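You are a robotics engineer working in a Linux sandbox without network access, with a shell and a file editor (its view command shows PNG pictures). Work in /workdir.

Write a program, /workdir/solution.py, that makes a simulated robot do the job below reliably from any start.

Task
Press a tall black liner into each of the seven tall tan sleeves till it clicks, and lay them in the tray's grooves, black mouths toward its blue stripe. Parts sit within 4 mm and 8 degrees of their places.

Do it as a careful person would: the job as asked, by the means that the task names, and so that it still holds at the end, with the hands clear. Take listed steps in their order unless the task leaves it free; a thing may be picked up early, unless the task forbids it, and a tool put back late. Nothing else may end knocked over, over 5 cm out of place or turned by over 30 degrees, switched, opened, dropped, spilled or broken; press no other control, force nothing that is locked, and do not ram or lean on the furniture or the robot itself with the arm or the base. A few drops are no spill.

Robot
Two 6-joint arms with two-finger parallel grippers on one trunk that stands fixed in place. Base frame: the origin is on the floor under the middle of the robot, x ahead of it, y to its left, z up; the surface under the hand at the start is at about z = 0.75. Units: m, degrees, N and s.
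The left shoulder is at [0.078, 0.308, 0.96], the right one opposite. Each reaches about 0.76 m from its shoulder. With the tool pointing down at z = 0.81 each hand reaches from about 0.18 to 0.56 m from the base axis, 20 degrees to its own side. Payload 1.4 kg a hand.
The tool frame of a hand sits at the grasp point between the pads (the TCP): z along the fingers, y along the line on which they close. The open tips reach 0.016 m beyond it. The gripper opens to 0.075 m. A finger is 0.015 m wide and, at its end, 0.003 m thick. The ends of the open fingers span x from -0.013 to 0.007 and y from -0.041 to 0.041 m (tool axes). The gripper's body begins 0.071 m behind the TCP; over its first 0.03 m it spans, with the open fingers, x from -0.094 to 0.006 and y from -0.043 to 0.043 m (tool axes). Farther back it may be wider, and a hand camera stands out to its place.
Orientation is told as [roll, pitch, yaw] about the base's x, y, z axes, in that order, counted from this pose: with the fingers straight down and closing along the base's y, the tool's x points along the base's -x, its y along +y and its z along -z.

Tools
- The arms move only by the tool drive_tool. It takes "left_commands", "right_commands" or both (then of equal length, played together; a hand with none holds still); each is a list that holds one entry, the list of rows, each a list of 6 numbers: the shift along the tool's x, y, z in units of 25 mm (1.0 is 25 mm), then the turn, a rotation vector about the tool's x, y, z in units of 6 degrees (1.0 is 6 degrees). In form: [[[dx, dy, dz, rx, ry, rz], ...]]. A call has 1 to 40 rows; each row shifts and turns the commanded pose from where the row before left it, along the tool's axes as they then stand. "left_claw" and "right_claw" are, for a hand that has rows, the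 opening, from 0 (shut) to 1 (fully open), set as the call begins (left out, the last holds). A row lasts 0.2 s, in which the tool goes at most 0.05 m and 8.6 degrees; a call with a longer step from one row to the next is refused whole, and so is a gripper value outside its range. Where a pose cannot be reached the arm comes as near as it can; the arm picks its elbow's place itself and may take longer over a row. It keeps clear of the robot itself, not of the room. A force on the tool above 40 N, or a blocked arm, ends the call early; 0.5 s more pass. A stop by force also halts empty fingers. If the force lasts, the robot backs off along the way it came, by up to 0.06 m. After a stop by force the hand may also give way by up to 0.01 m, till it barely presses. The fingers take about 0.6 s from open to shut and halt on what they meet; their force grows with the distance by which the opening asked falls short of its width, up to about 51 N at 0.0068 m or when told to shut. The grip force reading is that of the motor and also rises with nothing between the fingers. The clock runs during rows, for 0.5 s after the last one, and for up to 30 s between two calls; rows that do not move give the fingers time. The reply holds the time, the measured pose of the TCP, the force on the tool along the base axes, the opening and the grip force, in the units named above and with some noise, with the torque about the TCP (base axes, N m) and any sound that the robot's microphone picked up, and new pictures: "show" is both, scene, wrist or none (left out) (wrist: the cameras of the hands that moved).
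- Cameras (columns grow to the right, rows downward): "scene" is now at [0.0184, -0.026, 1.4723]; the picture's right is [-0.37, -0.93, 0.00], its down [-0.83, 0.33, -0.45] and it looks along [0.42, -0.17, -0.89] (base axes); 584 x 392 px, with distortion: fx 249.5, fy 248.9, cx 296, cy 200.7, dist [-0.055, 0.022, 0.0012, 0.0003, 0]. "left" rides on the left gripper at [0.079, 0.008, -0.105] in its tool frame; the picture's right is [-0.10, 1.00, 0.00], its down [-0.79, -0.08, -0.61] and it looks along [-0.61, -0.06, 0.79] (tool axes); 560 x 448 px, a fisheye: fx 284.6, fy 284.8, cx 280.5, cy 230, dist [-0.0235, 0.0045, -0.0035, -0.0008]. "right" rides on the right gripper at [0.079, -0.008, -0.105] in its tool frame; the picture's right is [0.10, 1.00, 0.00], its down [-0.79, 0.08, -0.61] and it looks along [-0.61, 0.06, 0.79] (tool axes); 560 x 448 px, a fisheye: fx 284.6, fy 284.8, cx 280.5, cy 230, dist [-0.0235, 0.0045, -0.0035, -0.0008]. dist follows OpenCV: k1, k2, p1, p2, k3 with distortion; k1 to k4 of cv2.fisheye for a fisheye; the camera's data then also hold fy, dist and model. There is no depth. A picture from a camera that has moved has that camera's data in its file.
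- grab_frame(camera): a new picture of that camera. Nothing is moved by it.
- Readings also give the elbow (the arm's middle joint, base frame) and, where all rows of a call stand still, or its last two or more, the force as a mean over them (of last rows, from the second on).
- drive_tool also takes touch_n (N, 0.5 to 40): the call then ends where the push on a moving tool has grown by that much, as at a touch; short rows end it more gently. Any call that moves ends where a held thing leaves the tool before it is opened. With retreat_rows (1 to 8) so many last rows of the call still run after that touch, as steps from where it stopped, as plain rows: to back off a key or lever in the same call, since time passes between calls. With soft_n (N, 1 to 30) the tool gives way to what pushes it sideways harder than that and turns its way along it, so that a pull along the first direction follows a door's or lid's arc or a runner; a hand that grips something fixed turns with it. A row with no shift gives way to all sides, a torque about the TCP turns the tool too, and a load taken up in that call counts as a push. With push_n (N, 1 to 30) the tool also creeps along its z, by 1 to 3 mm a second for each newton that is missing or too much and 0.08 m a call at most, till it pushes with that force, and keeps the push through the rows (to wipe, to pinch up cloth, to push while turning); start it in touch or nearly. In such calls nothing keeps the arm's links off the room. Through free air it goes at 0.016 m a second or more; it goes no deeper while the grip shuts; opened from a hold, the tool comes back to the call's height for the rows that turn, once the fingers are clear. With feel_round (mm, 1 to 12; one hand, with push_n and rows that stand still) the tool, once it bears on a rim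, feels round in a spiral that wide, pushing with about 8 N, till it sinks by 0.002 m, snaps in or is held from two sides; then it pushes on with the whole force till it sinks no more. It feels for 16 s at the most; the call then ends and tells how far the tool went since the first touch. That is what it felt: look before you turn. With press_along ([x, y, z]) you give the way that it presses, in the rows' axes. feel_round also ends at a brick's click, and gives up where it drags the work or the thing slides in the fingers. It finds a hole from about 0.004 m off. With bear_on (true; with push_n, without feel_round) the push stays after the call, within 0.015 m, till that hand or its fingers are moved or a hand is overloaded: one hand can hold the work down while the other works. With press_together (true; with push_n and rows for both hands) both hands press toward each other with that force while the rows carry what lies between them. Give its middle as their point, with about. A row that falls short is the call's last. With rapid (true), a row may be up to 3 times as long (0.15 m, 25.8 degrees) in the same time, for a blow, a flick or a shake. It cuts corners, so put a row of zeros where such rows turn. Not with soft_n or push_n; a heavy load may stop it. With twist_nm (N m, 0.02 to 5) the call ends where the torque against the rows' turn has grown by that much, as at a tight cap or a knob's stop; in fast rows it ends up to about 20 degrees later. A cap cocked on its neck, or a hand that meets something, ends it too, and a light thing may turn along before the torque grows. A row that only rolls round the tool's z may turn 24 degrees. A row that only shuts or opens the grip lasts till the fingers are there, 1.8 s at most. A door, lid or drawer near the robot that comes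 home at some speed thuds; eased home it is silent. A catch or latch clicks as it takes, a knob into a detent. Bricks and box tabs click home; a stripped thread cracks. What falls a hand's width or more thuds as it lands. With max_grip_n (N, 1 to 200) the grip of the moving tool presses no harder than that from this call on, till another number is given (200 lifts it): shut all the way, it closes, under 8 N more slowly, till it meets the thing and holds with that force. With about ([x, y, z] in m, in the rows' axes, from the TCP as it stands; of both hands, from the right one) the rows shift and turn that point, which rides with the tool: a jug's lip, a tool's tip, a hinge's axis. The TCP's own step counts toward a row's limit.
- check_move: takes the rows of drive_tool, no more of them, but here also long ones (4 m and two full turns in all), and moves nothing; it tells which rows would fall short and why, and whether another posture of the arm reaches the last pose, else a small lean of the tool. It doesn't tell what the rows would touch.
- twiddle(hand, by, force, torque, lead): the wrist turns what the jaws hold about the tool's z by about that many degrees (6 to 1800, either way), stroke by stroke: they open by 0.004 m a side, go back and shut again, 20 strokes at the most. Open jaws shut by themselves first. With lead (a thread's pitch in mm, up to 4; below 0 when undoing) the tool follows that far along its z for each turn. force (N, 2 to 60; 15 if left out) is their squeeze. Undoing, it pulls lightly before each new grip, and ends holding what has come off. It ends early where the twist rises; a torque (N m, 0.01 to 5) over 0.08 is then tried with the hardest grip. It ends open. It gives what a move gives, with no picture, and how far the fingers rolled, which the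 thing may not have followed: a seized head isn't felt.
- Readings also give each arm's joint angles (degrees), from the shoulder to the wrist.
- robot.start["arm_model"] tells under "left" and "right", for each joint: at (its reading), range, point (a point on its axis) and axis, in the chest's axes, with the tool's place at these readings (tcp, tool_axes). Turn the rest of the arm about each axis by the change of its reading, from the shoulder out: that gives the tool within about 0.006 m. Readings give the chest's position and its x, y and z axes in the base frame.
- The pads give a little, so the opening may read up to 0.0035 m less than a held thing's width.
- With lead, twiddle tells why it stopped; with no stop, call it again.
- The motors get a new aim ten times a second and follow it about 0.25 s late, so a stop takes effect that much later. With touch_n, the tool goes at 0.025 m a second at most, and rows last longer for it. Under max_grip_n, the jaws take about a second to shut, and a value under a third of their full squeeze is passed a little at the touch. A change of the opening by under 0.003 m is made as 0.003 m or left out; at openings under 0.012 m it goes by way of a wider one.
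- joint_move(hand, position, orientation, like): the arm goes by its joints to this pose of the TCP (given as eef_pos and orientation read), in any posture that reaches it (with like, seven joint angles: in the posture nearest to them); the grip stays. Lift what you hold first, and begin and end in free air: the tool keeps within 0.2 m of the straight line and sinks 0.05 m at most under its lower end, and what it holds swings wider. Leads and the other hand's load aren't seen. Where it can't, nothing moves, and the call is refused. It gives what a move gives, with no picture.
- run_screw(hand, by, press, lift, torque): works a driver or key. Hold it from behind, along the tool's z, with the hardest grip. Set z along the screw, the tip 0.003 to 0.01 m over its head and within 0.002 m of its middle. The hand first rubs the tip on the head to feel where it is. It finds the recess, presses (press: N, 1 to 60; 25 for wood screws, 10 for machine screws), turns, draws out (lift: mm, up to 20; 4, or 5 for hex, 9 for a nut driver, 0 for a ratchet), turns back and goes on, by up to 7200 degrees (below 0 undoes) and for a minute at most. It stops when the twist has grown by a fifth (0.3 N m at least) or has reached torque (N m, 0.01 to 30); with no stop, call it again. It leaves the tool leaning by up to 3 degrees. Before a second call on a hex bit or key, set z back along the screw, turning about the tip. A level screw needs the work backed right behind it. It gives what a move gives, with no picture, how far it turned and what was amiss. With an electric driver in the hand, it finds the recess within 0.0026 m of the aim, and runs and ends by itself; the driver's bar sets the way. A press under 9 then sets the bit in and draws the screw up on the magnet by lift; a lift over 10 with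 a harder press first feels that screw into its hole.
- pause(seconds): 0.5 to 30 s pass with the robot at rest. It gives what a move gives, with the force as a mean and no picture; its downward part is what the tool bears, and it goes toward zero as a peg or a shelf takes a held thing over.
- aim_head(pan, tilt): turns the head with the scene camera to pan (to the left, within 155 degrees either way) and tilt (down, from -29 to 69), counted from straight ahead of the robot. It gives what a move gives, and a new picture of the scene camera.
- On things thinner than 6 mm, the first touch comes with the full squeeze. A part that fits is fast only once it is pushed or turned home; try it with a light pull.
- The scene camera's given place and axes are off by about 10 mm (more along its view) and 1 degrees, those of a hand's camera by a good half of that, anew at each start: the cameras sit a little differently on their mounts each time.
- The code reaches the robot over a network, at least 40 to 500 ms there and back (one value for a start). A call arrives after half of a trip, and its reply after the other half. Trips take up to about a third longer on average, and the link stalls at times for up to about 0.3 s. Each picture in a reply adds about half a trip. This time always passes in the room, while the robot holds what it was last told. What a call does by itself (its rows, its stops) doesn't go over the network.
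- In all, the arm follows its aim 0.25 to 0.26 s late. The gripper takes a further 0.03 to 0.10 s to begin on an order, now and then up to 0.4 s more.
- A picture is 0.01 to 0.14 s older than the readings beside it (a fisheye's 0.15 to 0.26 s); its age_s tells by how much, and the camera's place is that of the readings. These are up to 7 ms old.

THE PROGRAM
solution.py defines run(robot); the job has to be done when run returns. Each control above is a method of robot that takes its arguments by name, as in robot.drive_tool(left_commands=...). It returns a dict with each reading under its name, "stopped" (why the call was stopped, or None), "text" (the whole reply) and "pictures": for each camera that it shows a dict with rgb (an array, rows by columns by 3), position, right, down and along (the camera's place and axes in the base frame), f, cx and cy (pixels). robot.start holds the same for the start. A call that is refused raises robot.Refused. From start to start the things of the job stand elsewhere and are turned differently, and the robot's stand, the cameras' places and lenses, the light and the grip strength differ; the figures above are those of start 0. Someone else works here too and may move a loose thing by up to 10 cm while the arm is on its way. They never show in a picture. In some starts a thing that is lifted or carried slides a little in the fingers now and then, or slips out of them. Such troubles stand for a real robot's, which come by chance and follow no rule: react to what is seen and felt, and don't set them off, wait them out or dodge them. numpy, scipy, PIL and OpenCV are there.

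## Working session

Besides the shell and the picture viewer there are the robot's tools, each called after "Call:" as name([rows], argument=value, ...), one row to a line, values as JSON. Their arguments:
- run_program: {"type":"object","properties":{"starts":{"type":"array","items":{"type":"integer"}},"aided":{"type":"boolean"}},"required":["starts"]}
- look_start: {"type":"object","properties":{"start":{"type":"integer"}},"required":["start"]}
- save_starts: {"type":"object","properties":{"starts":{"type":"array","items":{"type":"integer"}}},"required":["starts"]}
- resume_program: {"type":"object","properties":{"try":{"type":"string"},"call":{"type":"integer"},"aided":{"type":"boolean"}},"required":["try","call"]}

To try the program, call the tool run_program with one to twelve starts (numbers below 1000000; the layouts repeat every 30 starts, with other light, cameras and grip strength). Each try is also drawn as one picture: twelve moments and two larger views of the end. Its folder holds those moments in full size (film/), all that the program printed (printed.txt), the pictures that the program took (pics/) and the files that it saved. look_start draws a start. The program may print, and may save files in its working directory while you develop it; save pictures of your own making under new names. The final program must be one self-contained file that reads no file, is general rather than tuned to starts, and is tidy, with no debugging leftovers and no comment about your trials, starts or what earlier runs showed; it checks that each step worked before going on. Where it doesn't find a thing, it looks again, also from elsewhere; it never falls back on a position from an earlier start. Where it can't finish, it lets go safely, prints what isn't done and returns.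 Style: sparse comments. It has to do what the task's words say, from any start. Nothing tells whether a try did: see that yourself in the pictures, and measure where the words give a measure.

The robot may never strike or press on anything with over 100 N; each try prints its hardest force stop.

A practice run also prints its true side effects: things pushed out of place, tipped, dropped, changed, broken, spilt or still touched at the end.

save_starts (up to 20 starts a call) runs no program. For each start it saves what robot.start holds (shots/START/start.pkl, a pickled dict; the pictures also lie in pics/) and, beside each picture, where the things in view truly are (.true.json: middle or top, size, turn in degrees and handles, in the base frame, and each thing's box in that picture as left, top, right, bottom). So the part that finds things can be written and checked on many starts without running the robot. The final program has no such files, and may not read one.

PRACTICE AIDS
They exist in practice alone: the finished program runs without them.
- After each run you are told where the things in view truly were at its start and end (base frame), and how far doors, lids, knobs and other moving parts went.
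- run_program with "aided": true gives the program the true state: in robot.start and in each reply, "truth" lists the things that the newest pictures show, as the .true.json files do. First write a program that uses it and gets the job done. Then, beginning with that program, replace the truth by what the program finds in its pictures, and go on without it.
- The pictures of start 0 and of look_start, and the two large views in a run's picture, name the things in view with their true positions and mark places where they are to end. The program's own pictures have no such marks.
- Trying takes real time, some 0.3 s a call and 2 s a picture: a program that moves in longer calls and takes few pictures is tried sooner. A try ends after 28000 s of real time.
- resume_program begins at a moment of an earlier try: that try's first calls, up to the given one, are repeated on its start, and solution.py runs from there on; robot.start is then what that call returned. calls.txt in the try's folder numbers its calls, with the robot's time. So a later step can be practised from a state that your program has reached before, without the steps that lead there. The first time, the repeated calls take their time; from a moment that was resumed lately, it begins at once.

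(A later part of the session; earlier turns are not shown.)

Call:
run_program(starts=[4020,4023,4025,4026,4027,4028,4029,4032,4034,4036,4037,4039], aided=false)

```text
start 4020: the program ran to its end; ended at 1632 s after 689 calls; force stops 0; side effects: none; picture: runs/034_start4020/film.png
truly, at the start (base frame, m): striped grooved tray middle [0.238, -0.129, 0.756], turned -91.0 degrees; tall tan sleeve middle [0.503, 0.184, 0.783], turned -89.0 degrees; tall tan sleeve middle [0.507, 0.13, 0.783], turned -89.0 degrees; tall tan sleeve middle [0.503, 0.076, 0.783], turned -89.0 degrees; tall tan sleeve middle [0.507, 0.022, 0.783], turned -89.0 degrees; tall tan sleeve middle [0.429, 0.022, 0.783], turned -89.0 degrees; tall tan sleeve middle [0.431, 0.165, 0.766], turned -80.0 degrees; tall tan sleeve middle [0.432, 0.101, 0.766], turned -95.0 degrees; tall black liner middle [0.491, -0.065, 0.76], turned -79.0 degrees; tall black liner middle [0.34, -0.117, 0.761], turned -140.0 degrees; tall black liner middle [0.523, -0.35, 0.76], turned -53.0 degrees; tall black liner middle [0.59, -0.346, 0.761], turned -127.0 degrees; tall black liner middle [0.333, -0.219, 0.761], turned -95.0 degrees; tall black liner middle [0.522, -0.139, 0.761], turned -167.0 degrees; tall black liner middle [0.395, -0.449, 0.761], turned -4.0 degrees; liner rack middle [0.44, -0.275, 0.758], turned -90.0 degrees
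truly, at the end (base frame, m): striped grooved tray middle [0.236, -0.134, 0.756], turned -91.0 degrees; tall tan sleeve middle [0.237, -0.222, 0.766], turned 89.0 degrees; tall tan sleeve middle [0.234, -0.266, 0.766], turned 89.0 degrees; tall tan sleeve middle [0.239, -0.046, 0.766], turned 89.0 degrees; tall tan sleeve middle [0.239, -0.002, 0.766], turned 89.0 degrees; tall tan sleeve middle [0.237, -0.134, 0.766], turned -91.0 degrees; tall tan sleeve middle [0.239, -0.09, 0.766], turned -91.0 degrees; tall tan sleeve middle [0.236, -0.178, 0.766], turned -91.0 degrees; tall black liner middle [0.229, -0.266, 0.766], turned 89.0 degrees; tall black liner middle [0.234, -0.046, 0.766], turned -91.0 degrees; tall black liner middle [0.234, -0.09, 0.766], turned 89.0 degrees; tall black liner middle [0.231, -0.178, 0.766], turned -91.0 degrees; tall black liner middle [0.234, -0.002, 0.766], turned -91.0 degrees; tall black liner middle [0.232, -0.222, 0.766], turned -91.0 degrees; tall black liner middle [0.232, -0.134, 0.766], turned -91.0 degrees; green hose plug middle [0.235, -0.524, 0.756], turned -178.0 degrees
All 7 cases lie in their grooves.

start 4023: the program ran to its end; ended at 1446 s after 688 calls; force stops 0; side effects: none; picture: runs/034_start4023/film.png
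truly, at the start (base frame, m): striped grooved tray middle [0.335, -0.14, 0.756], turned -90.0 degrees; tall tan sleeve middle [0.545, 0.114, 0.783], turned -87.0 degrees; tall tan sleeve middle [0.551, 0.06, 0.783], turned -87.0 degrees; tall tan sleeve middle [0.55, 0.006, 0.783], turned -87.0 degrees; tall tan sleeve middle [0.556, -0.048, 0.783], turned -87.0 degrees; tall tan sleeve middle [0.478, -0.051, 0.783], turned -87.0 degrees; tall tan sleeve middle [0.474, 0.092, 0.766], turned -78.0 degrees; tall tan sleeve middle [0.478, 0.028, 0.766], turned -93.0 degrees; tall black liner middle [0.281, -0.441, 0.761], turned 24.0 degrees; tall black liner middle [0.372, -0.408, 0.761], turned -26.0 degrees; tall black liner middle [0.657, -0.303, 0.761], turned -40.0 degrees; tall black liner middle [0.414, -0.245, 0.761], turned -114.0 degrees; tall black liner middle [0.562, -0.185, 0.761], turned 13.0 degrees; tall black liner middle [0.594, -0.405, 0.761], turned -78.0 degrees; tall black liner middle [0.249, -0.191, 0.76], turned 134.0 degrees; liner rack middle [0.49, -0.325, 0.758], turned -90.0 degrees
truly, at the end (base frame, m): striped grooved tray middle [0.333, -0.136, 0.756], turned -90.0 degrees; tall tan sleeve middle [0.333, -0.004, 0.766], turned 90.0 degrees; tall tan sleeve middle [0.334, -0.048, 0.766], turned 90.0 degrees; tall tan sleeve middle [0.333, -0.137, 0.766], turned 90.0 degrees; tall tan sleeve middle [0.334, -0.18, 0.766], turned -91.0 degrees; tall tan sleeve middle [0.334, -0.268, 0.766], turned 90.0 degrees; tall tan sleeve middle [0.334, -0.092, 0.766], turned -90.0 degrees; tall tan sleeve middle [0.333, -0.224, 0.766], turned -90.0 degrees; tall black liner middle [0.329, -0.092, 0.766], turned 90.0 degrees; tall black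 liner middle [0.329, -0.268, 0.766], turned 90.0 degrees; tall black liner middle [0.328, -0.224, 0.766], turned 90.0 degrees; tall black liner middle [0.329, -0.004, 0.766], turned 90.0 degrees; tall black liner middle [0.329, -0.18, 0.766], turned 90.0 degrees; tall black liner middle [0.328, -0.137, 0.766], turned 90.0 degrees; tall black liner middle [0.329, -0.048, 0.766], turned -90.0 degrees; green hose plug middle [0.285, -0.574, 0.756], turned -178.0 degrees
All 7 cases lie in their grooves.

start 4025: the program ran to its end; ended at 1658 s after 688 calls; force stops 0; side effects: none; picture: runs/034_start4025/film.png
truly, at the start (base frame, m): striped grooved tray middle [0.276, 0.02, 0.756], turned -89.0 degrees; tall tan sleeve middle [0.546, 0.293, 0.783], turned -92.0 degrees; tall tan sleeve middle [0.547, 0.239, 0.783], turned -92.0 degrees; tall tan sleeve middle [0.541, 0.186, 0.783], turned -92.0 degrees; tall tan sleeve middle [0.542, 0.132, 0.783], turned -92.0 degrees; tall tan sleeve middle [0.464, 0.135, 0.783], turned -92.0 degrees; tall tan sleeve middle [0.474, 0.279, 0.766], turned -83.0 degrees; tall tan sleeve middle [0.471, 0.214, 0.766], turned -98.0 degrees; tall black liner middle [0.403, -0.044, 0.761], turned 6.0 degrees; tall black liner middle [0.556, -0.085, 0.761], turned 69.0 degrees; tall black liner middle [0.513, 0.035, 0.761], turned -161.0 degrees; tall black liner middle [0.441, -0.317, 0.76], turned 80.0 degrees; tall black liner middle [0.401, -0.326, 0.76], turned -128.0 degrees; tall black liner middle [0.312, -0.247, 0.761], turned -18.0 degrees; tall black liner middle [0.491, -0.04, 0.761], turned 15.0 degrees; grey sleeve tray middle [0.497, 0.214, 0.758], turned -92.0 degrees
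truly, at the end (base frame, m): striped grooved tray middle [0.275, 0.023, 0.756], turned -89.0 degrees; tall tan sleeve middle [0.274, 0.067, 0.766], turned -89.0 degrees; tall tan sleeve middle [0.275, 0.022, 0.766], turned -89.0 degrees; tall tan sleeve middle [0.277, -0.109, 0.766], turned 91.0 degrees; tall tan sleeve middle [0.273, 0.11, 0.766], turned 91.0 degrees; tall tan sleeve middle [0.272, 0.154, 0.766], turned 91.0 degrees; tall tan sleeve middle [0.276, -0.065, 0.766], turned -89.0 degrees; tall tan sleeve middle [0.276, -0.021, 0.766], turned -89.0 degrees; tall black liner middle [0.27, 0.022, 0.766], turned 91.0 degrees; tall black liner middle [0.272, -0.021, 0.766], turned -89.0 degrees; tall black liner middle [0.272, -0.065, 0.766], turned -89.0 degrees; tall black liner middle [0.273, -0.109, 0.766], turned -89.0 degrees; tall black liner middle [0.269, 0.067, 0.766], turned 91.0 degrees; green hose plug middle [0.235, -0.424, 0.756], turned -178.0 degrees; black hose plug middle [0.338, -0.424, 0.756], turned -178.0 degrees; yellow hose plug middle [0.428, -0.459, 0.756], turned -178.0 degrees
All 7 cases lie in their grooves.

start 4026: the program ran to its end; ended at 1510 s after 619 calls; force stops 0; side effects: none; picture: runs/034_start4026/film.png
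truly, at the start (base frame, m): striped grooved tray middle [0.347, 0.013, 0.756], turned -86.0 degrees; tall tan sleeve middle [0.609, 0.286, 0.783], turned -94.0 degrees; tall tan sleeve middle [0.608, 0.231, 0.783], turned -94.0 degrees; tall tan sleeve middle [0.601, 0.178, 0.783], turned -94.0 degrees; tall tan sleeve middle [0.6, 0.124, 0.783], turned -94.0 degrees; tall tan sleeve middle [0.522, 0.13, 0.783], turned -94.0 degrees; tall tan sleeve middle [0.536, 0.273, 0.766], turned -85.0 degrees; tall tan sleeve middle [0.532, 0.208, 0.766], turned -100.0 degrees; tall black liner middle [0.353, -0.202, 0.761], turned 74.0 degrees; tall black liner middle [0.534, -0.341, 0.761], turned -161.0 degrees; tall black liner middle [0.451, -0.11, 0.761], turned 81.0 degrees; tall black liner middle [0.65, -0.007, 0.761], turned -166.0 degrees; tall black liner middle [0.445, 0.001, 0.761], turned -92.0 degrees; tall black liner middle [0.426, -0.192, 0.761], turned -174.0 degrees; tall black liner middle [0.651, -0.141, 0.761], turned 76.0 degrees; grey sleeve tray middle [0.558, 0.208, 0.758], turned -94.0 degrees
truly, at the end (base frame, m): striped grooved tray middle [0.347, 0.013, 0.756], turned -86.0 degrees; tall tan sleeve middle [0.353, -0.074, 0.766], turned 94.0 degrees; tall tan sleeve middle [0.35, -0.031, 0.766], turned 94.0 degrees; tall tan sleeve middle [0.348, 0.014, 0.766], turned -86.0 degrees; tall tan sleeve middle [0.344, 0.058, 0.766], turned -86.0 degrees; tall tan sleeve middle [0.355, -0.118, 0.766], turned 94.0 degrees; tall tan sleeve middle [0.341, 0.101, 0.766], turned -87.0 degrees; tall tan sleeve middle [0.338, 0.146, 0.766], turned -86.0 degrees; tall black liner middle [0.349, -0.075, 0.766], turned 95.0 degrees; tall black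 liner middle [0.34, 0.057, 0.766], turned 94.0 degrees; tall black liner middle [0.345, -0.031, 0.766], turned 94.0 degrees; tall black liner middle [0.334, 0.145, 0.766], turned -86.0 degrees; tall black liner middle [0.35, -0.118, 0.766], turned 94.0 degrees; tall black liner middle [0.344, 0.013, 0.766], turned -86.0 degrees; tall black liner middle [0.337, 0.101, 0.766], turned 93.0 degrees; green hose plug middle [0.335, -0.424, 0.756], turned -178.0 degrees
the liner slid in the fingers
the liner slid in the fingers
All 7 cases lie in their grooves.

start 4027: the program ran to its end; ended at 2043 s after 855 calls; force stops 0; side effects: none; picture: runs/034_start4027/film.png
truly, at the start (base frame, m): striped grooved tray middle [0.203, -0.029, 0.756], turned -83.0 degrees; tall tan sleeve middle [0.435, 0.263, 0.783], turned -88.0 degrees; tall tan sleeve middle [0.44, 0.209, 0.783], turned -88.0 degrees; tall tan sleeve middle [0.437, 0.155, 0.783], turned -88.0 degrees; tall tan sleeve middle [0.441, 0.101, 0.783], turned -88.0 degrees; tall tan sleeve middle [0.363, 0.1, 0.783], turned -88.0 degrees; tall tan sleeve middle [0.364, 0.244, 0.766], turned -79.0 degrees; tall tan sleeve middle [0.366, 0.179, 0.766], turned -94.0 degrees; tall black liner middle [0.297, -0.256, 0.761], turned -92.0 degrees; tall black liner middle [0.421, -0.019, 0.761], turned -101.0 degrees; tall black liner middle [0.312, -0.013, 0.761], turned -167.0 degrees; tall black liner middle [0.457, -0.099, 0.761], turned 96.0 degrees; tall black liner middle [0.488, -0.042, 0.761], turned -38.0 degrees; tall black liner middle [0.518, -0.124, 0.761], turned -156.0 degrees; tall black liner middle [0.434, -0.363, 0.761], turned -25.0 degrees; grey sleeve tray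 middle [0.391, 0.181, 0.758], turned -88.0 degrees
truly, at the end (base frame, m): striped grooved tray middle [0.197, -0.016, 0.756], turned -82.0 degrees; tall tan sleeve middle [0.203, -0.06, 0.766], turned 98.0 degrees; tall tan sleeve middle [0.216, -0.147, 0.766], turned -82.0 degrees; tall tan sleeve middle [0.209, -0.103, 0.766], turned -82.0 degrees; tall tan sleeve middle [0.19, 0.027, 0.766], turned -82.0 degrees; tall tan sleeve middle [0.197, -0.016, 0.766], turned 98.0 degrees; tall tan sleeve middle [0.18, 0.115, 0.766], turned -82.0 degrees; tall tan sleeve middle [0.184, 0.071, 0.766], turned -82.0 degrees; tall black liner middle [0.192, -0.017, 0.766], turned -82.0 degrees; tall black liner middle [0.18, 0.07, 0.766], turned -82.0 degrees; tall black liner middle [0.204, -0.104, 0.766], turned 98.0 degrees; tall black liner middle [0.199, -0.06, 0.766], turned -82.0 degrees; tall black liner middle [0.186, 0.026, 0.766], turned -82.0 degrees; tall black liner middle [0.212, -0.148, 0.766], turned 98.0 degrees; black hose plug middle [0.288, -0.424, 0.756], turned -178.0 degrees; green hose plug middle [0.185, -0.424, 0.756], turned -178.0 degrees
the case slid in the fingers
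the case slid in the fingers
the case slid in the fingers
the tray is not where it was; looking again
the case slid in the fingers
the case slid in the fingers
All 7 cases lie in their grooves.

start 4028: the program ran to its end; ended at 1658 s after 655 calls; force stops 0; side effects: none; picture: runs/034_start4028/film.png
truly, at the start (base frame, m): striped grooved tray middle [0.249, -0.072, 0.756], turned -86.0 degrees; tall tan sleeve middle [0.499, 0.232, 0.783], turned -85.0 degrees; tall tan sleeve middle [0.507, 0.178, 0.783], turned -85.0 degrees; tall tan sleeve middle [0.508, 0.124, 0.783], turned -85.0 degrees; tall tan sleeve middle [0.516, 0.071, 0.783], turned -85.0 degrees; tall tan sleeve middle [0.438, 0.065, 0.783], turned -85.0 degrees; tall tan sleeve middle [0.43, 0.208, 0.766], turned -76.0 degrees; tall tan sleeve middle [0.435, 0.144, 0.766], turned -91.0 degrees; tall black liner middle [0.37, -0.068, 0.76], turned 100.0 degrees; tall black liner middle [0.535, -0.097, 0.761], turned -151.0 degrees; tall black liner middle [0.498, -0.027, 0.761], turned 72.0 degrees; tall black liner middle [0.318, -0.399, 0.761], turned -104.0 degrees; tall black liner middle [0.281, -0.324, 0.761], turned -85.0 degrees; tall black liner middle [0.53, -0.298, 0.761], turned 61.0 degrees; tall black liner middle [0.345, -0.145, 0.761], turned -101.0 degrees; liner rack middle [0.44, -0.225, 0.758], turned -90.0 degrees
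truly, at the end (base frame, m): striped grooved tray middle [0.247, -0.065, 0.756], turned -86.0 degrees; tall tan sleeve middle [0.24, 0.023, 0.766], turned -86.0 degrees; tall tan sleeve middle [0.244, -0.021, 0.766], turned -87.0 degrees; tall tan sleeve middle [0.256, -0.196, 0.766], turned -86.0 degrees; tall tan sleeve middle [0.251, -0.109, 0.766], turned 94.0 degrees; tall tan sleeve middle [0.237, 0.066, 0.766], turned 94.0 degrees; tall tan sleeve middle [0.253, -0.152, 0.766], turned -86.0 degrees; tall tan sleeve middle [0.247, -0.065, 0.766], turned -85.0 degrees; tall black liner middle [0.232, 0.066, 0.766], turned -86.0 degrees; tall black liner middle [0.248, -0.152, 0.766], turned -86.0 degrees; tall black liner middle [0.252, -0.196, 0.766], turned 94.0 degrees; tall black liner middle [0.239, -0.022, 0.766], turned 94.0 degrees; tall black liner middle [0.236, 0.023, 0.766], turned 94.0 degrees; tall black liner middle [0.246, -0.109, 0.766], turned 94.0 degrees; tall black liner middle [0.243, -0.065, 0.766], turned 95.0 degrees; green hose plug middle [0.235, -0.474, 0.756], turned -178.0 degrees
All 7 cases lie in their grooves.

start 4029: the program ran to its end; ended at 1567 s after 656 calls; force stops 17, the hardest at 40 N; side effects: none; picture: runs/034_start4029/film.png
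truly, at the start (base frame, m): striped grooved tray middle [0.335, -0.14, 0.756], turned -90.0 degrees; tall tan sleeve middle [0.549, 0.144, 0.783], turned -90.0 degrees; tall tan sleeve middle [0.552, 0.09, 0.783], turned -90.0 degrees; tall tan sleeve middle [0.549, 0.036, 0.783], turned -90.0 degrees; tall tan sleeve middle [0.552, -0.018, 0.783], turned -90.0 degrees; tall tan sleeve middle [0.474, -0.017, 0.783], turned -90.0 degrees; tall tan sleeve middle [0.478, 0.126, 0.766], turned -81.0 degrees; tall tan sleeve middle [0.478, 0.062, 0.766], turned -96.0 degrees; tall black liner middle [0.582, -0.261, 0.761], turned -104.0 degrees; tall black liner middle [0.246, -0.17, 0.761], turned -36.0 degrees; tall black liner middle [0.517, -0.483, 0.761], turned -21.0 degrees; tall black liner middle [0.445, -0.191, 0.761], turned 0.0 degrees; tall black liner middle [0.603, -0.104, 0.761], turned 114.0 degrees; tall black liner middle [0.538, -0.125, 0.761], turned -92.0 degrees; tall black liner middle [0.385, -0.352, 0.761], turned 0.0 degrees; silver punch plate middle [0.47, 0.572, 0.772], turned -90.0 degrees
truly, at the end (base frame, m): striped grooved tray middle [0.334, -0.142, 0.756], turned -90.0 degrees; tall tan sleeve middle [0.481, -0.14, 0.787], turned -115.0 degrees; tall tan sleeve middle [0.334, -0.142, 0.766], turned -90.0 degrees; tall tan sleeve middle [0.334, -0.186, 0.766], turned 90.0 degrees; tall tan sleeve middle [0.334, -0.01, 0.766], turned 90.0 degrees; tall tan sleeve middle [0.335, -0.274, 0.766], turned 90.0 degrees; tall tan sleeve middle [0.335, -0.23, 0.766], turned 90.0 degrees; tall tan sleeve middle [0.335, -0.098, 0.766], turned 90.0 degrees; tall black liner middle [0.33, -0.098, 0.766], turned 90.0 degrees; tall black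 liner middle [0.329, -0.142, 0.766], turned 90.0 degrees; tall black liner middle [0.329, -0.01, 0.766], turned 90.0 degrees; tall black liner middle [0.329, -0.186, 0.766], turned 90.0 degrees; tall black liner middle [0.267, 0.107, 0.761], turned 179.0 degrees; tall black liner middle [0.33, -0.23, 0.766], turned 90.0 degrees; tall black liner middle [0.33, -0.274, 0.766], turned 90.0 degrees; green hose plug middle [0.285, -0.574, 0.756], turned -178.0 degrees
is now the measured one; looking again
the left arm was stopped: stopped in row 4 (left hand): the force on the tool passed its limit at 40 N (the readings are from after the stop); the commanded pose is now the measured one; looking again
the left arm was stopped: stopped in row 4 (left hand): the force on the tool passed its limit at 40 N (the readings are from after the stop); the commanded pose is now the measured one; looking again
the left arm was stopped: stopped in row 4 (left hand): the force on the tool passed its limit at 40 N (the readings are from after the stop); the commanded pose is now the measured one; looking again
the left arm was stopped: stopped in row 4 (left hand): the force on the tool passed its limit at 40 N (the readings are from after the stop); the commanded pose is now the measured one; looking again
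the left arm was stopped: stopped in row 4 (left hand): the force on the tool passed its limit at 40 N (the readings are from after the stop); the commanded pose is now the measured one; looking again
the left arm was stopped: stopped in row 4 (left hand): the force on the tool passed its limit at 40 N (the readings are from after the stop); the commanded pose is now the measured one; looking again
the left arm was stopped: stopped in row 4 (left hand): the force on the tool passed its limit at 40 N (the readings are from after the stop); the commanded pose is now the measured one; looking again
the left arm was stopped: stopped in row 4 (left hand): the force on the tool passed its limit at 40 N (the readings are from after the stop); the commanded pose is now the measured one; looking again
the left arm was stopped: stopped in row 4 (left hand): the force on the tool passed its limit at 40 N (the readings are from after the stop); the commanded pose is now the measured one; looking again
the left arm was stopped: stopped in row 4 (left hand): the force on the tool passed its limit at 40 N (the readings are from after the stop); the commanded pose is now the measured one; looking again
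the left arm was stopped: stopped in row 4 (left hand): the force on the tool passed its limit at 40 N (the readings are from after the stop); the commanded pose is now the measured one; looking again
the left arm was stopped: stopped in row 4 (left hand): the force on the tool passed its limit at 40 N (the readings are from after the stop); the commanded pose is now the measured one
Not done: only 6 of 7 sleeves have a liner and lie in a groove.

start 4032: the program ran to its end; ended at 1508 s after 626 calls; force stops 0; side effects: none; picture: runs/034_start4032/film.png
truly, at the start (base frame, m): striped grooved tray middle [0.34, -0.086, 0.756], turned -92.0 degrees; tall tan sleeve middle [0.586, 0.168, 0.783], turned -95.0 degrees; tall tan sleeve middle [0.584, 0.114, 0.783], turned -95.0 degrees; tall tan sleeve middle [0.576, 0.06, 0.783], turned -95.0 degrees; tall tan sleeve middle [0.574, 0.006, 0.783], turned -95.0 degrees; tall tan sleeve middle [0.497, 0.014, 0.783], turned -95.0 degrees; tall tan sleeve middle [0.513, 0.156, 0.766], turned -86.0 degrees; tall tan sleeve middle [0.507, 0.092, 0.766], turned -101.0 degrees; tall black liner middle [0.583, -0.221, 0.761], turned -158.0 degrees; tall black liner middle [0.458, -0.143, 0.761], turned 16.0 degrees; tall black liner middle [0.601, -0.373, 0.761], turned -43.0 degrees; tall black liner middle [0.312, -0.349, 0.761], turned 174.0 degrees; tall black liner middle [0.332, -0.294, 0.761], turned 149.0 degrees; tall black liner middle [0.535, -0.128, 0.76], turned 45.0 degrees; tall black liner middle [0.241, -0.073, 0.761], turned 64.0 degrees; liner rack middle [0.49, -0.275, 0.758], turned -90.0 degrees
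truly, at the end (base frame, m): striped grooved tray middle [0.341, -0.086, 0.756], turned -92.0 degrees; tall tan sleeve middle [0.339, -0.174, 0.766], turned 88.0 degrees; tall tan sleeve middle [0.34, -0.13, 0.766], turned 88.0 degrees; tall tan sleeve middle [0.345, 0.002, 0.766], turned -92.0 degrees; tall tan sleeve middle [0.336, -0.218, 0.766], turned 88.0 degrees; tall tan sleeve middle [0.347, 0.047, 0.766], turned 88.0 degrees; tall tan sleeve middle [0.342, -0.085, 0.766], turned 88.0 degrees; tall tan sleeve middle [0.342, -0.042, 0.766], turned 88.0 degrees; tall black liner middle [0.336, -0.13, 0.766], turned 88.0 degrees; tall black liner middle [0.334, -0.174, 0.766], turned 88.0 degrees; tall black liner middle [0.342, 0.047, 0.766], turned -92.0 degrees; tall black liner middle [0.331, -0.218, 0.766], turned 88.0 degrees; tall black liner middle [0.338, -0.042, 0.766], turned -92.0 degrees; tall black liner middle [0.341, 0.002, 0.766], turned -92.0 degrees; tall black liner middle [0.337, -0.085, 0.766], turned 88.0 degrees; green hose plug middle [0.285, -0.524, 0.756], turned -178.0 degrees
the liner slid in the fingers
the case did not stay where it was put; looking again
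All 7 cases lie in their grooves.

start 4034: the program ran to its end; ended at 1607 s after 573 calls; force stops 0; side effects: none; picture: runs/034_start4034/film.png
truly, at the start (base frame, m): striped grooved tray middle [0.303, 0.027, 0.756], turned 106.0 degrees; tall tan sleeve middle [0.562, 0.217, 0.783], turned -85.0 degrees; tall tan sleeve middle [0.569, 0.164, 0.783], turned -85.0 degrees; tall tan sleeve middle [0.57, 0.11, 0.783], turned -85.0 degrees; tall tan sleeve middle [0.577, 0.056, 0.783], turned -85.0 degrees; tall tan sleeve middle [0.499, 0.051, 0.783], turned -85.0 degrees; tall tan sleeve middle [0.492, 0.194, 0.766], turned -76.0 degrees; tall tan sleeve middle [0.497, 0.13, 0.766], turned -91.0 degrees; tall black liner middle [0.361, -0.312, 0.761], turned -87.0 degrees; tall black liner middle [0.544, -0.066, 0.761], turned 76.0 degrees; tall black liner middle [0.567, -0.185, 0.777], turned -166.0 degrees; tall black liner middle [0.456, -0.433, 0.761], turned 146.0 degrees; tall black liner middle [0.604, -0.254, 0.761], turned 4.0 degrees; tall black liner middle [0.609, -0.09, 0.761], turned -93.0 degrees; tall black liner middle [0.293, -0.276, 0.761], turned -56.0 degrees; liner rack middle [0.49, -0.225, 0.758], turned -90.0 degrees
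truly, at the end (base frame, m): striped grooved tray middle [0.301, 0.024, 0.756], turned 106.0 degrees; tall tan sleeve middle [0.277, 0.108, 0.766], turned 106.0 degrees; tall tan sleeve middle [0.289, 0.066, 0.766], turned 106.0 degrees; tall tan sleeve middle [0.302, 0.023, 0.766], turned 106.0 degrees; tall tan sleeve middle [0.313, -0.019, 0.766], turned -74.0 degrees; tall tan sleeve middle [0.264, 0.151, 0.766], turned -74.0 degrees; tall tan sleeve middle [0.324, -0.061, 0.766], turned 104.0 degrees; tall tan sleeve middle [0.337, -0.104, 0.766], turned 106.0 degrees; tall black liner middle [0.293, 0.067, 0.766], turned -74.0 degrees; tall black liner middle [0.306, 0.025, 0.766], turned -74.0 degrees; tall black liner middle [0.342, -0.102, 0.766], turned 106.0 degrees; tall black liner middle [0.317, -0.018, 0.766], turned 106.0 degrees; tall black liner middle [0.281, 0.109, 0.766], turned -74.0 degrees; tall black liner middle [0.329, -0.06, 0.766], turned 106.0 degrees; tall black liner middle [0.268, 0.152, 0.766], turned -74.0 degrees; green hose plug middle [0.285, -0.474, 0.756], turned -178.0 degrees
something on the table has been moved; looking again
All 7 cases lie in their grooves.

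start 4036: the program ran to its end; ended at 1783 s after 728 calls; force stops 0; side effects: none; picture: runs/034_start4036/film.png
truly, at the start (base frame, m): striped grooved tray middle [0.335, -0.14, 0.756], turned -90.0 degrees; tall tan sleeve middle [0.535, 0.13, 0.783], turned -85.0 degrees; tall tan sleeve middle [0.542, 0.076, 0.783], turned -85.0 degrees; tall tan sleeve middle [0.543, 0.022, 0.783], turned -85.0 degrees; tall tan sleeve middle [0.55, -0.031, 0.783], turned -85.0 degrees; tall tan sleeve middle [0.472, -0.037, 0.783], turned -85.0 degrees; tall tan sleeve middle [0.465, 0.107, 0.766], turned -76.0 degrees; tall tan sleeve middle [0.47, 0.042, 0.766], turned -91.0 degrees; tall black liner middle [0.524, -0.5, 0.761], turned 3.0 degrees; tall black liner middle [0.243, -0.192, 0.761], turned 151.0 degrees; tall black liner middle [0.469, -0.199, 0.761], turned -2.0 degrees; tall black liner middle [0.614, -0.258, 0.761], turned 123.0 degrees; tall black liner middle [0.397, -0.386, 0.761], turned 21.0 degrees; tall black liner middle [0.423, -0.244, 0.761], turned -86.0 degrees; tall black liner middle [0.561, -0.287, 0.761], turned 90.0 degrees; silver punch plate middle [0.47, 0.572, 0.772], turned -90.0 degrees
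truly, at the end (base frame, m): striped grooved tray middle [0.334, -0.142, 0.756], turned -90.0 degrees; tall tan sleeve middle [0.335, -0.01, 0.766], turned 90.0 degrees; tall tan sleeve middle [0.335, -0.053, 0.766], turned 90.0 degrees; tall tan sleeve middle [0.334, -0.097, 0.766], turned -90.0 degrees; tall tan sleeve middle [0.336, -0.185, 0.766], turned -90.0 degrees; tall tan sleeve middle [0.335, -0.274, 0.766], turned 90.0 degrees; tall tan sleeve middle [0.335, -0.142, 0.766], turned -90.0 degrees; tall tan sleeve middle [0.334, -0.23, 0.766], turned -90.0 degrees; tall black liner middle [0.33, -0.274, 0.766], turned 90.0 degrees; tall black liner middle [0.331, -0.01, 0.766], turned 90.0 degrees; tall black liner middle [0.33, -0.097, 0.766], turned 90.0 degrees; tall black liner middle [0.329, -0.23, 0.766], turned 90.0 degrees; tall black liner middle [0.331, -0.185, 0.766], turned 90.0 degrees; tall black liner middle [0.331, -0.053, 0.766], turned 90.0 degrees; tall black liner middle [0.33, -0.142, 0.766], turned 90.0 degrees; green hose plug middle [0.285, -0.574, 0.756], turned -178.0 degrees
the liner is not where it was; looking again
All 7 cases lie in their grooves.

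start 4037: the program ran to its end; ended at 1633 s after 628 calls; force stops 0; side effects: none; picture: runs/034_start4037/film.png
truly, at the start (base frame, m): striped grooved tray middle [0.291, 0.025, 0.756], turned 88.0 degrees; tall tan sleeve middle [0.506, 0.295, 0.783], turned -89.0 degrees; tall tan sleeve middle [0.51, 0.241, 0.783], turned -89.0 degrees; tall tan sleeve middle [0.506, 0.187, 0.783], turned -89.0 degrees; tall tan sleeve middle [0.51, 0.133, 0.783], turned -89.0 degrees; tall tan sleeve middle [0.432, 0.133, 0.783], turned -89.0 degrees; tall tan sleeve middle [0.435, 0.276, 0.766], turned -80.0 degrees; tall tan sleeve middle [0.435, 0.212, 0.766], turned -95.0 degrees; tall black liner middle [0.481, 0.009, 0.761], turned -109.0 degrees; tall black liner middle [0.376, -0.027, 0.761], turned -92.0 degrees; tall black liner middle [0.396, 0.063, 0.76], turned -29.0 degrees; tall black liner middle [0.554, -0.259, 0.761], turned 172.0 degrees; tall black liner middle [0.329, -0.307, 0.761], turned -13.0 degrees; tall black liner middle [0.554, -0.038, 0.761], turned -146.0 degrees; tall black liner middle [0.209, -0.058, 0.76], turned -84.0 degrees; liner rack middle [0.44, -0.175, 0.758], turned -90.0 degrees
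truly, at the end (base frame, m): striped grooved tray middle [0.29, 0.027, 0.756], turned 88.0 degrees; tall tan sleeve middle [0.294, 0.159, 0.766], turned 88.0 degrees; tall tan sleeve middle [0.288, -0.061, 0.766], turned -92.0 degrees; tall tan sleeve middle [0.294, 0.115, 0.766], turned 88.0 degrees; tall tan sleeve middle [0.292, 0.071, 0.766], turned -92.0 degrees; tall tan sleeve middle [0.287, -0.105, 0.766], turned 88.0 degrees; tall tan sleeve middle [0.29, 0.027, 0.766], turned 88.0 degrees; tall tan sleeve middle [0.289, -0.016, 0.766], turned 88.0 degrees; tall black liner middle [0.293, -0.061, 0.766], turned 88.0 degrees; tall black liner middle [0.298, 0.159, 0.766], turned -92.0 degrees; tall black liner middle [0.293, -0.016, 0.766], turned -92.0 degrees; tall black liner middle [0.298, 0.115, 0.766], turned -92.0 degrees; tall black liner middle [0.291, -0.105, 0.766], turned 88.0 degrees; tall black liner middle [0.296, 0.071, 0.766], turned -92.0 degrees; tall black liner middle [0.294, 0.027, 0.766], turned -92.0 degrees; green hose plug middle [0.235, -0.424, 0.756], turned -178.0 degrees
the liner is not where it was; looking again
All 7 cases lie in their grooves.

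start 4039: the program ran to its end; ended at 1548 s after 647 calls; force stops 0; side effects: none; picture: runs/034_start4039/film.png
truly, at the start (base frame, m): striped grooved tray middle [0.358, 0.086, 0.756], turned -89.0 degrees; tall tan sleeve middle [0.593, 0.238, 0.783], turned -88.0 degrees; tall tan sleeve middle [0.599, 0.184, 0.783], turned -88.0 degrees; tall tan sleeve middle [0.597, 0.13, 0.783], turned -88.0 degrees; tall tan sleeve middle [0.602, 0.076, 0.783], turned -88.0 degrees; tall tan sleeve middle [0.524, 0.074, 0.783], turned -88.0 degrees; tall tan sleeve middle [0.523, 0.217, 0.766], turned -79.0 degrees; tall tan sleeve middle [0.525, 0.153, 0.766], turned -94.0 degrees; tall black liner middle [0.657, -0.155, 0.761], turned 103.0 degrees; tall black liner middle [0.443, -0.256, 0.761], turned -113.0 degrees; tall black liner middle [0.452, -0.058, 0.761], turned -65.0 degrees; tall black liner middle [0.648, -0.364, 0.761], turned 177.0 degrees; tall black liner middle [0.383, -0.26, 0.761], turned -98.0 degrees; tall black liner middle [0.683, -0.246, 0.761], turned -116.0 degrees; tall black liner middle [0.347, -0.162, 0.761], turned -107.0 degrees; liner rack middle [0.54, -0.225, 0.758], turned -90.0 degrees
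truly, at the end (base frame, m): striped grooved tray middle [0.358, 0.082, 0.756], turned -89.0 degrees; tall tan sleeve middle [0.36, -0.006, 0.766], turned -89.0 degrees; tall tan sleeve middle [0.359, 0.039, 0.766], turned -91.0 degrees; tall tan sleeve middle [0.358, 0.083, 0.766], turned 91.0 degrees; tall tan sleeve middle [0.357, 0.171, 0.766], turned 91.0 degrees; tall tan sleeve middle [0.361, -0.05, 0.766], turned 91.0 degrees; tall tan sleeve middle [0.357, 0.215, 0.766], turned -89.0 degrees; tall tan sleeve middle [0.357, 0.127, 0.766], turned -89.0 degrees; tall black liner middle [0.353, 0.215, 0.766], turned 91.0 degrees; tall black liner middle [0.353, 0.083, 0.766], turned 91.0 degrees; tall black liner middle [0.356, -0.05, 0.766], turned -89.0 degrees; tall black liner middle [0.352, 0.171, 0.766], turned -89.0 degrees; tall black liner middle [0.354, 0.039, 0.766], turned -89.0 degrees; tall black liner middle [0.353, 0.127, 0.766], turned -89.0 degrees; tall black liner middle [0.356, -0.006, 0.766], turned 91.0 degrees; green hose plug middle [0.335, -0.474, 0.756], turned -178.0 degrees
the case slid in the fingers
the liner slid in the fingers
the liner slid in the fingers
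All 7 cases lie in their grooves.
```

```bash
cd /workdir; ls; ls runs | tail -20; cat runs/034_start4029/printed.txt; wc -l runs/034_start4029/calls.txt; ls runs/034_start4029 runs/034_start4029/film
```

```text
__pycache__
dev
lay.py
mk.sh
pics
runs
shots
solution.py
src
src_v1
src_v2
src_v3
start0
view
033_start3011
033_start3013
033_start3015
033_start3018
033_start3022
033_start3024
033_start3026
033_start3029
034_start4020
034_start4023
034_start4025
034_start4026
034_start4027
034_start4028
034_start4029
034_start4032
034_start4034
034_start4036
034_start4037
034_start4039
the sleeve slid in the fingers
the liner slid in the fingers
the left arm was stopped: stopped in row 7 (left hand): the force on the tool passed its limit at 40 N (the readings are from after the stop); the commanded pose is now the measured one; looking again
the left arm was stopped: stopped in row 4 (left hand): the force on the tool passed its limit at 40 N (the readings are from after the stop); the commanded pose is now the measured one; looking again
the left arm was stopped: stopped in row 4 (left hand): the force on the tool passed its limit at 40 N (the readings are from after the stop); the commanded pose is now the measured one; looking again
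the left arm was stopped: stopped in row 3 (left hand): the force on the tool passed its limit at 40 N (the readings are from after the stop); the commanded pose is now the measured one; looking again
the left arm was stopped: stopped in row 4 (left hand): the force on the tool passed its limit at 40 N (the readings are from after the stop); the commanded pose is now the measured one; looking again
the left arm was stopped: stopped in row 4 (left hand): the force on the tool passed its limit at 40 N (the readings are from after the stop); the commanded pose is now the measured one; looking again
the left arm was stopped: stopped in row 4 (left hand): the force on the tool passed its limit at 40 N (the readings are from after the stop); the commanded pose is now the measured one; looking again
the left arm was stopped: stopped in row 4 (left hand): the force on the tool passed its limit at 40 N (the readings are from after the stop); the commanded pose is now the measured one; looking again
the left arm was stopped: stopped in row 4 (left hand): the force on the tool passed its limit at 40 N (the readings are from after the stop); the commanded pose is now the measured one; looking again
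the left arm was stopped: stopped in row 4 (left hand): the force on the tool passed its limit at 40 N (the readings are from after the stop); the commanded pose is now the measured one; looking again
the left arm was stopped: stopped in row 4 (left hand): the force on the tool passed its limit at 40 N (the readings are from after the stop); the commanded pose is now the measured one; looking again
the left arm was stopped: stopped in row 4 (left hand): the force on the tool passed its limit at 40 N (the readings are from after the stop); the commanded pose is now the measured one; looking again
the left arm was stopped: stopped in row 4 (left hand): the force on the tool passed its limit at 40 N (the readings are from after the stop); the commanded pose is now the measured one; looking again
the left arm was stopped: stopped in row 4 (left hand): the force on the tool passed its limit at 40 N (the readings are from after the stop); the commanded pose is now the measured one; looking again
the left arm was stopped: stopped in row 4 (left hand): the force on the tool passed its limit at 40 N (the readings are from after the stop); the commanded pose is now the measured one; looking again
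the left arm was stopped: stopped in row 4 (left hand): the force on the tool passed its limit at 40 N (the readings are from after the stop); the commanded pose is now the measured one; looking again
the left arm was stopped: stopped in row 4 (left hand): the force on the tool passed its limit at 40 N (the readings are from after the stop); the commanded pose is now the measured one
Not done: only 6 of 7 sleeves have a liner and lie in a groove.
656 runs/034_start4029/calls.txt
runs/034_start4029:
calls.txt
film
film.png
pics
printed.txt
solution.py

runs/034_start4029/film:
00_0s.png
01_48s.png
02_119s.png
03_175s.png
04_260s.png
05_362s.png
06_511s.png
07_698s.png
08_969s.png
09_1147s.png
10_1351s.png
11_1567s.png
```

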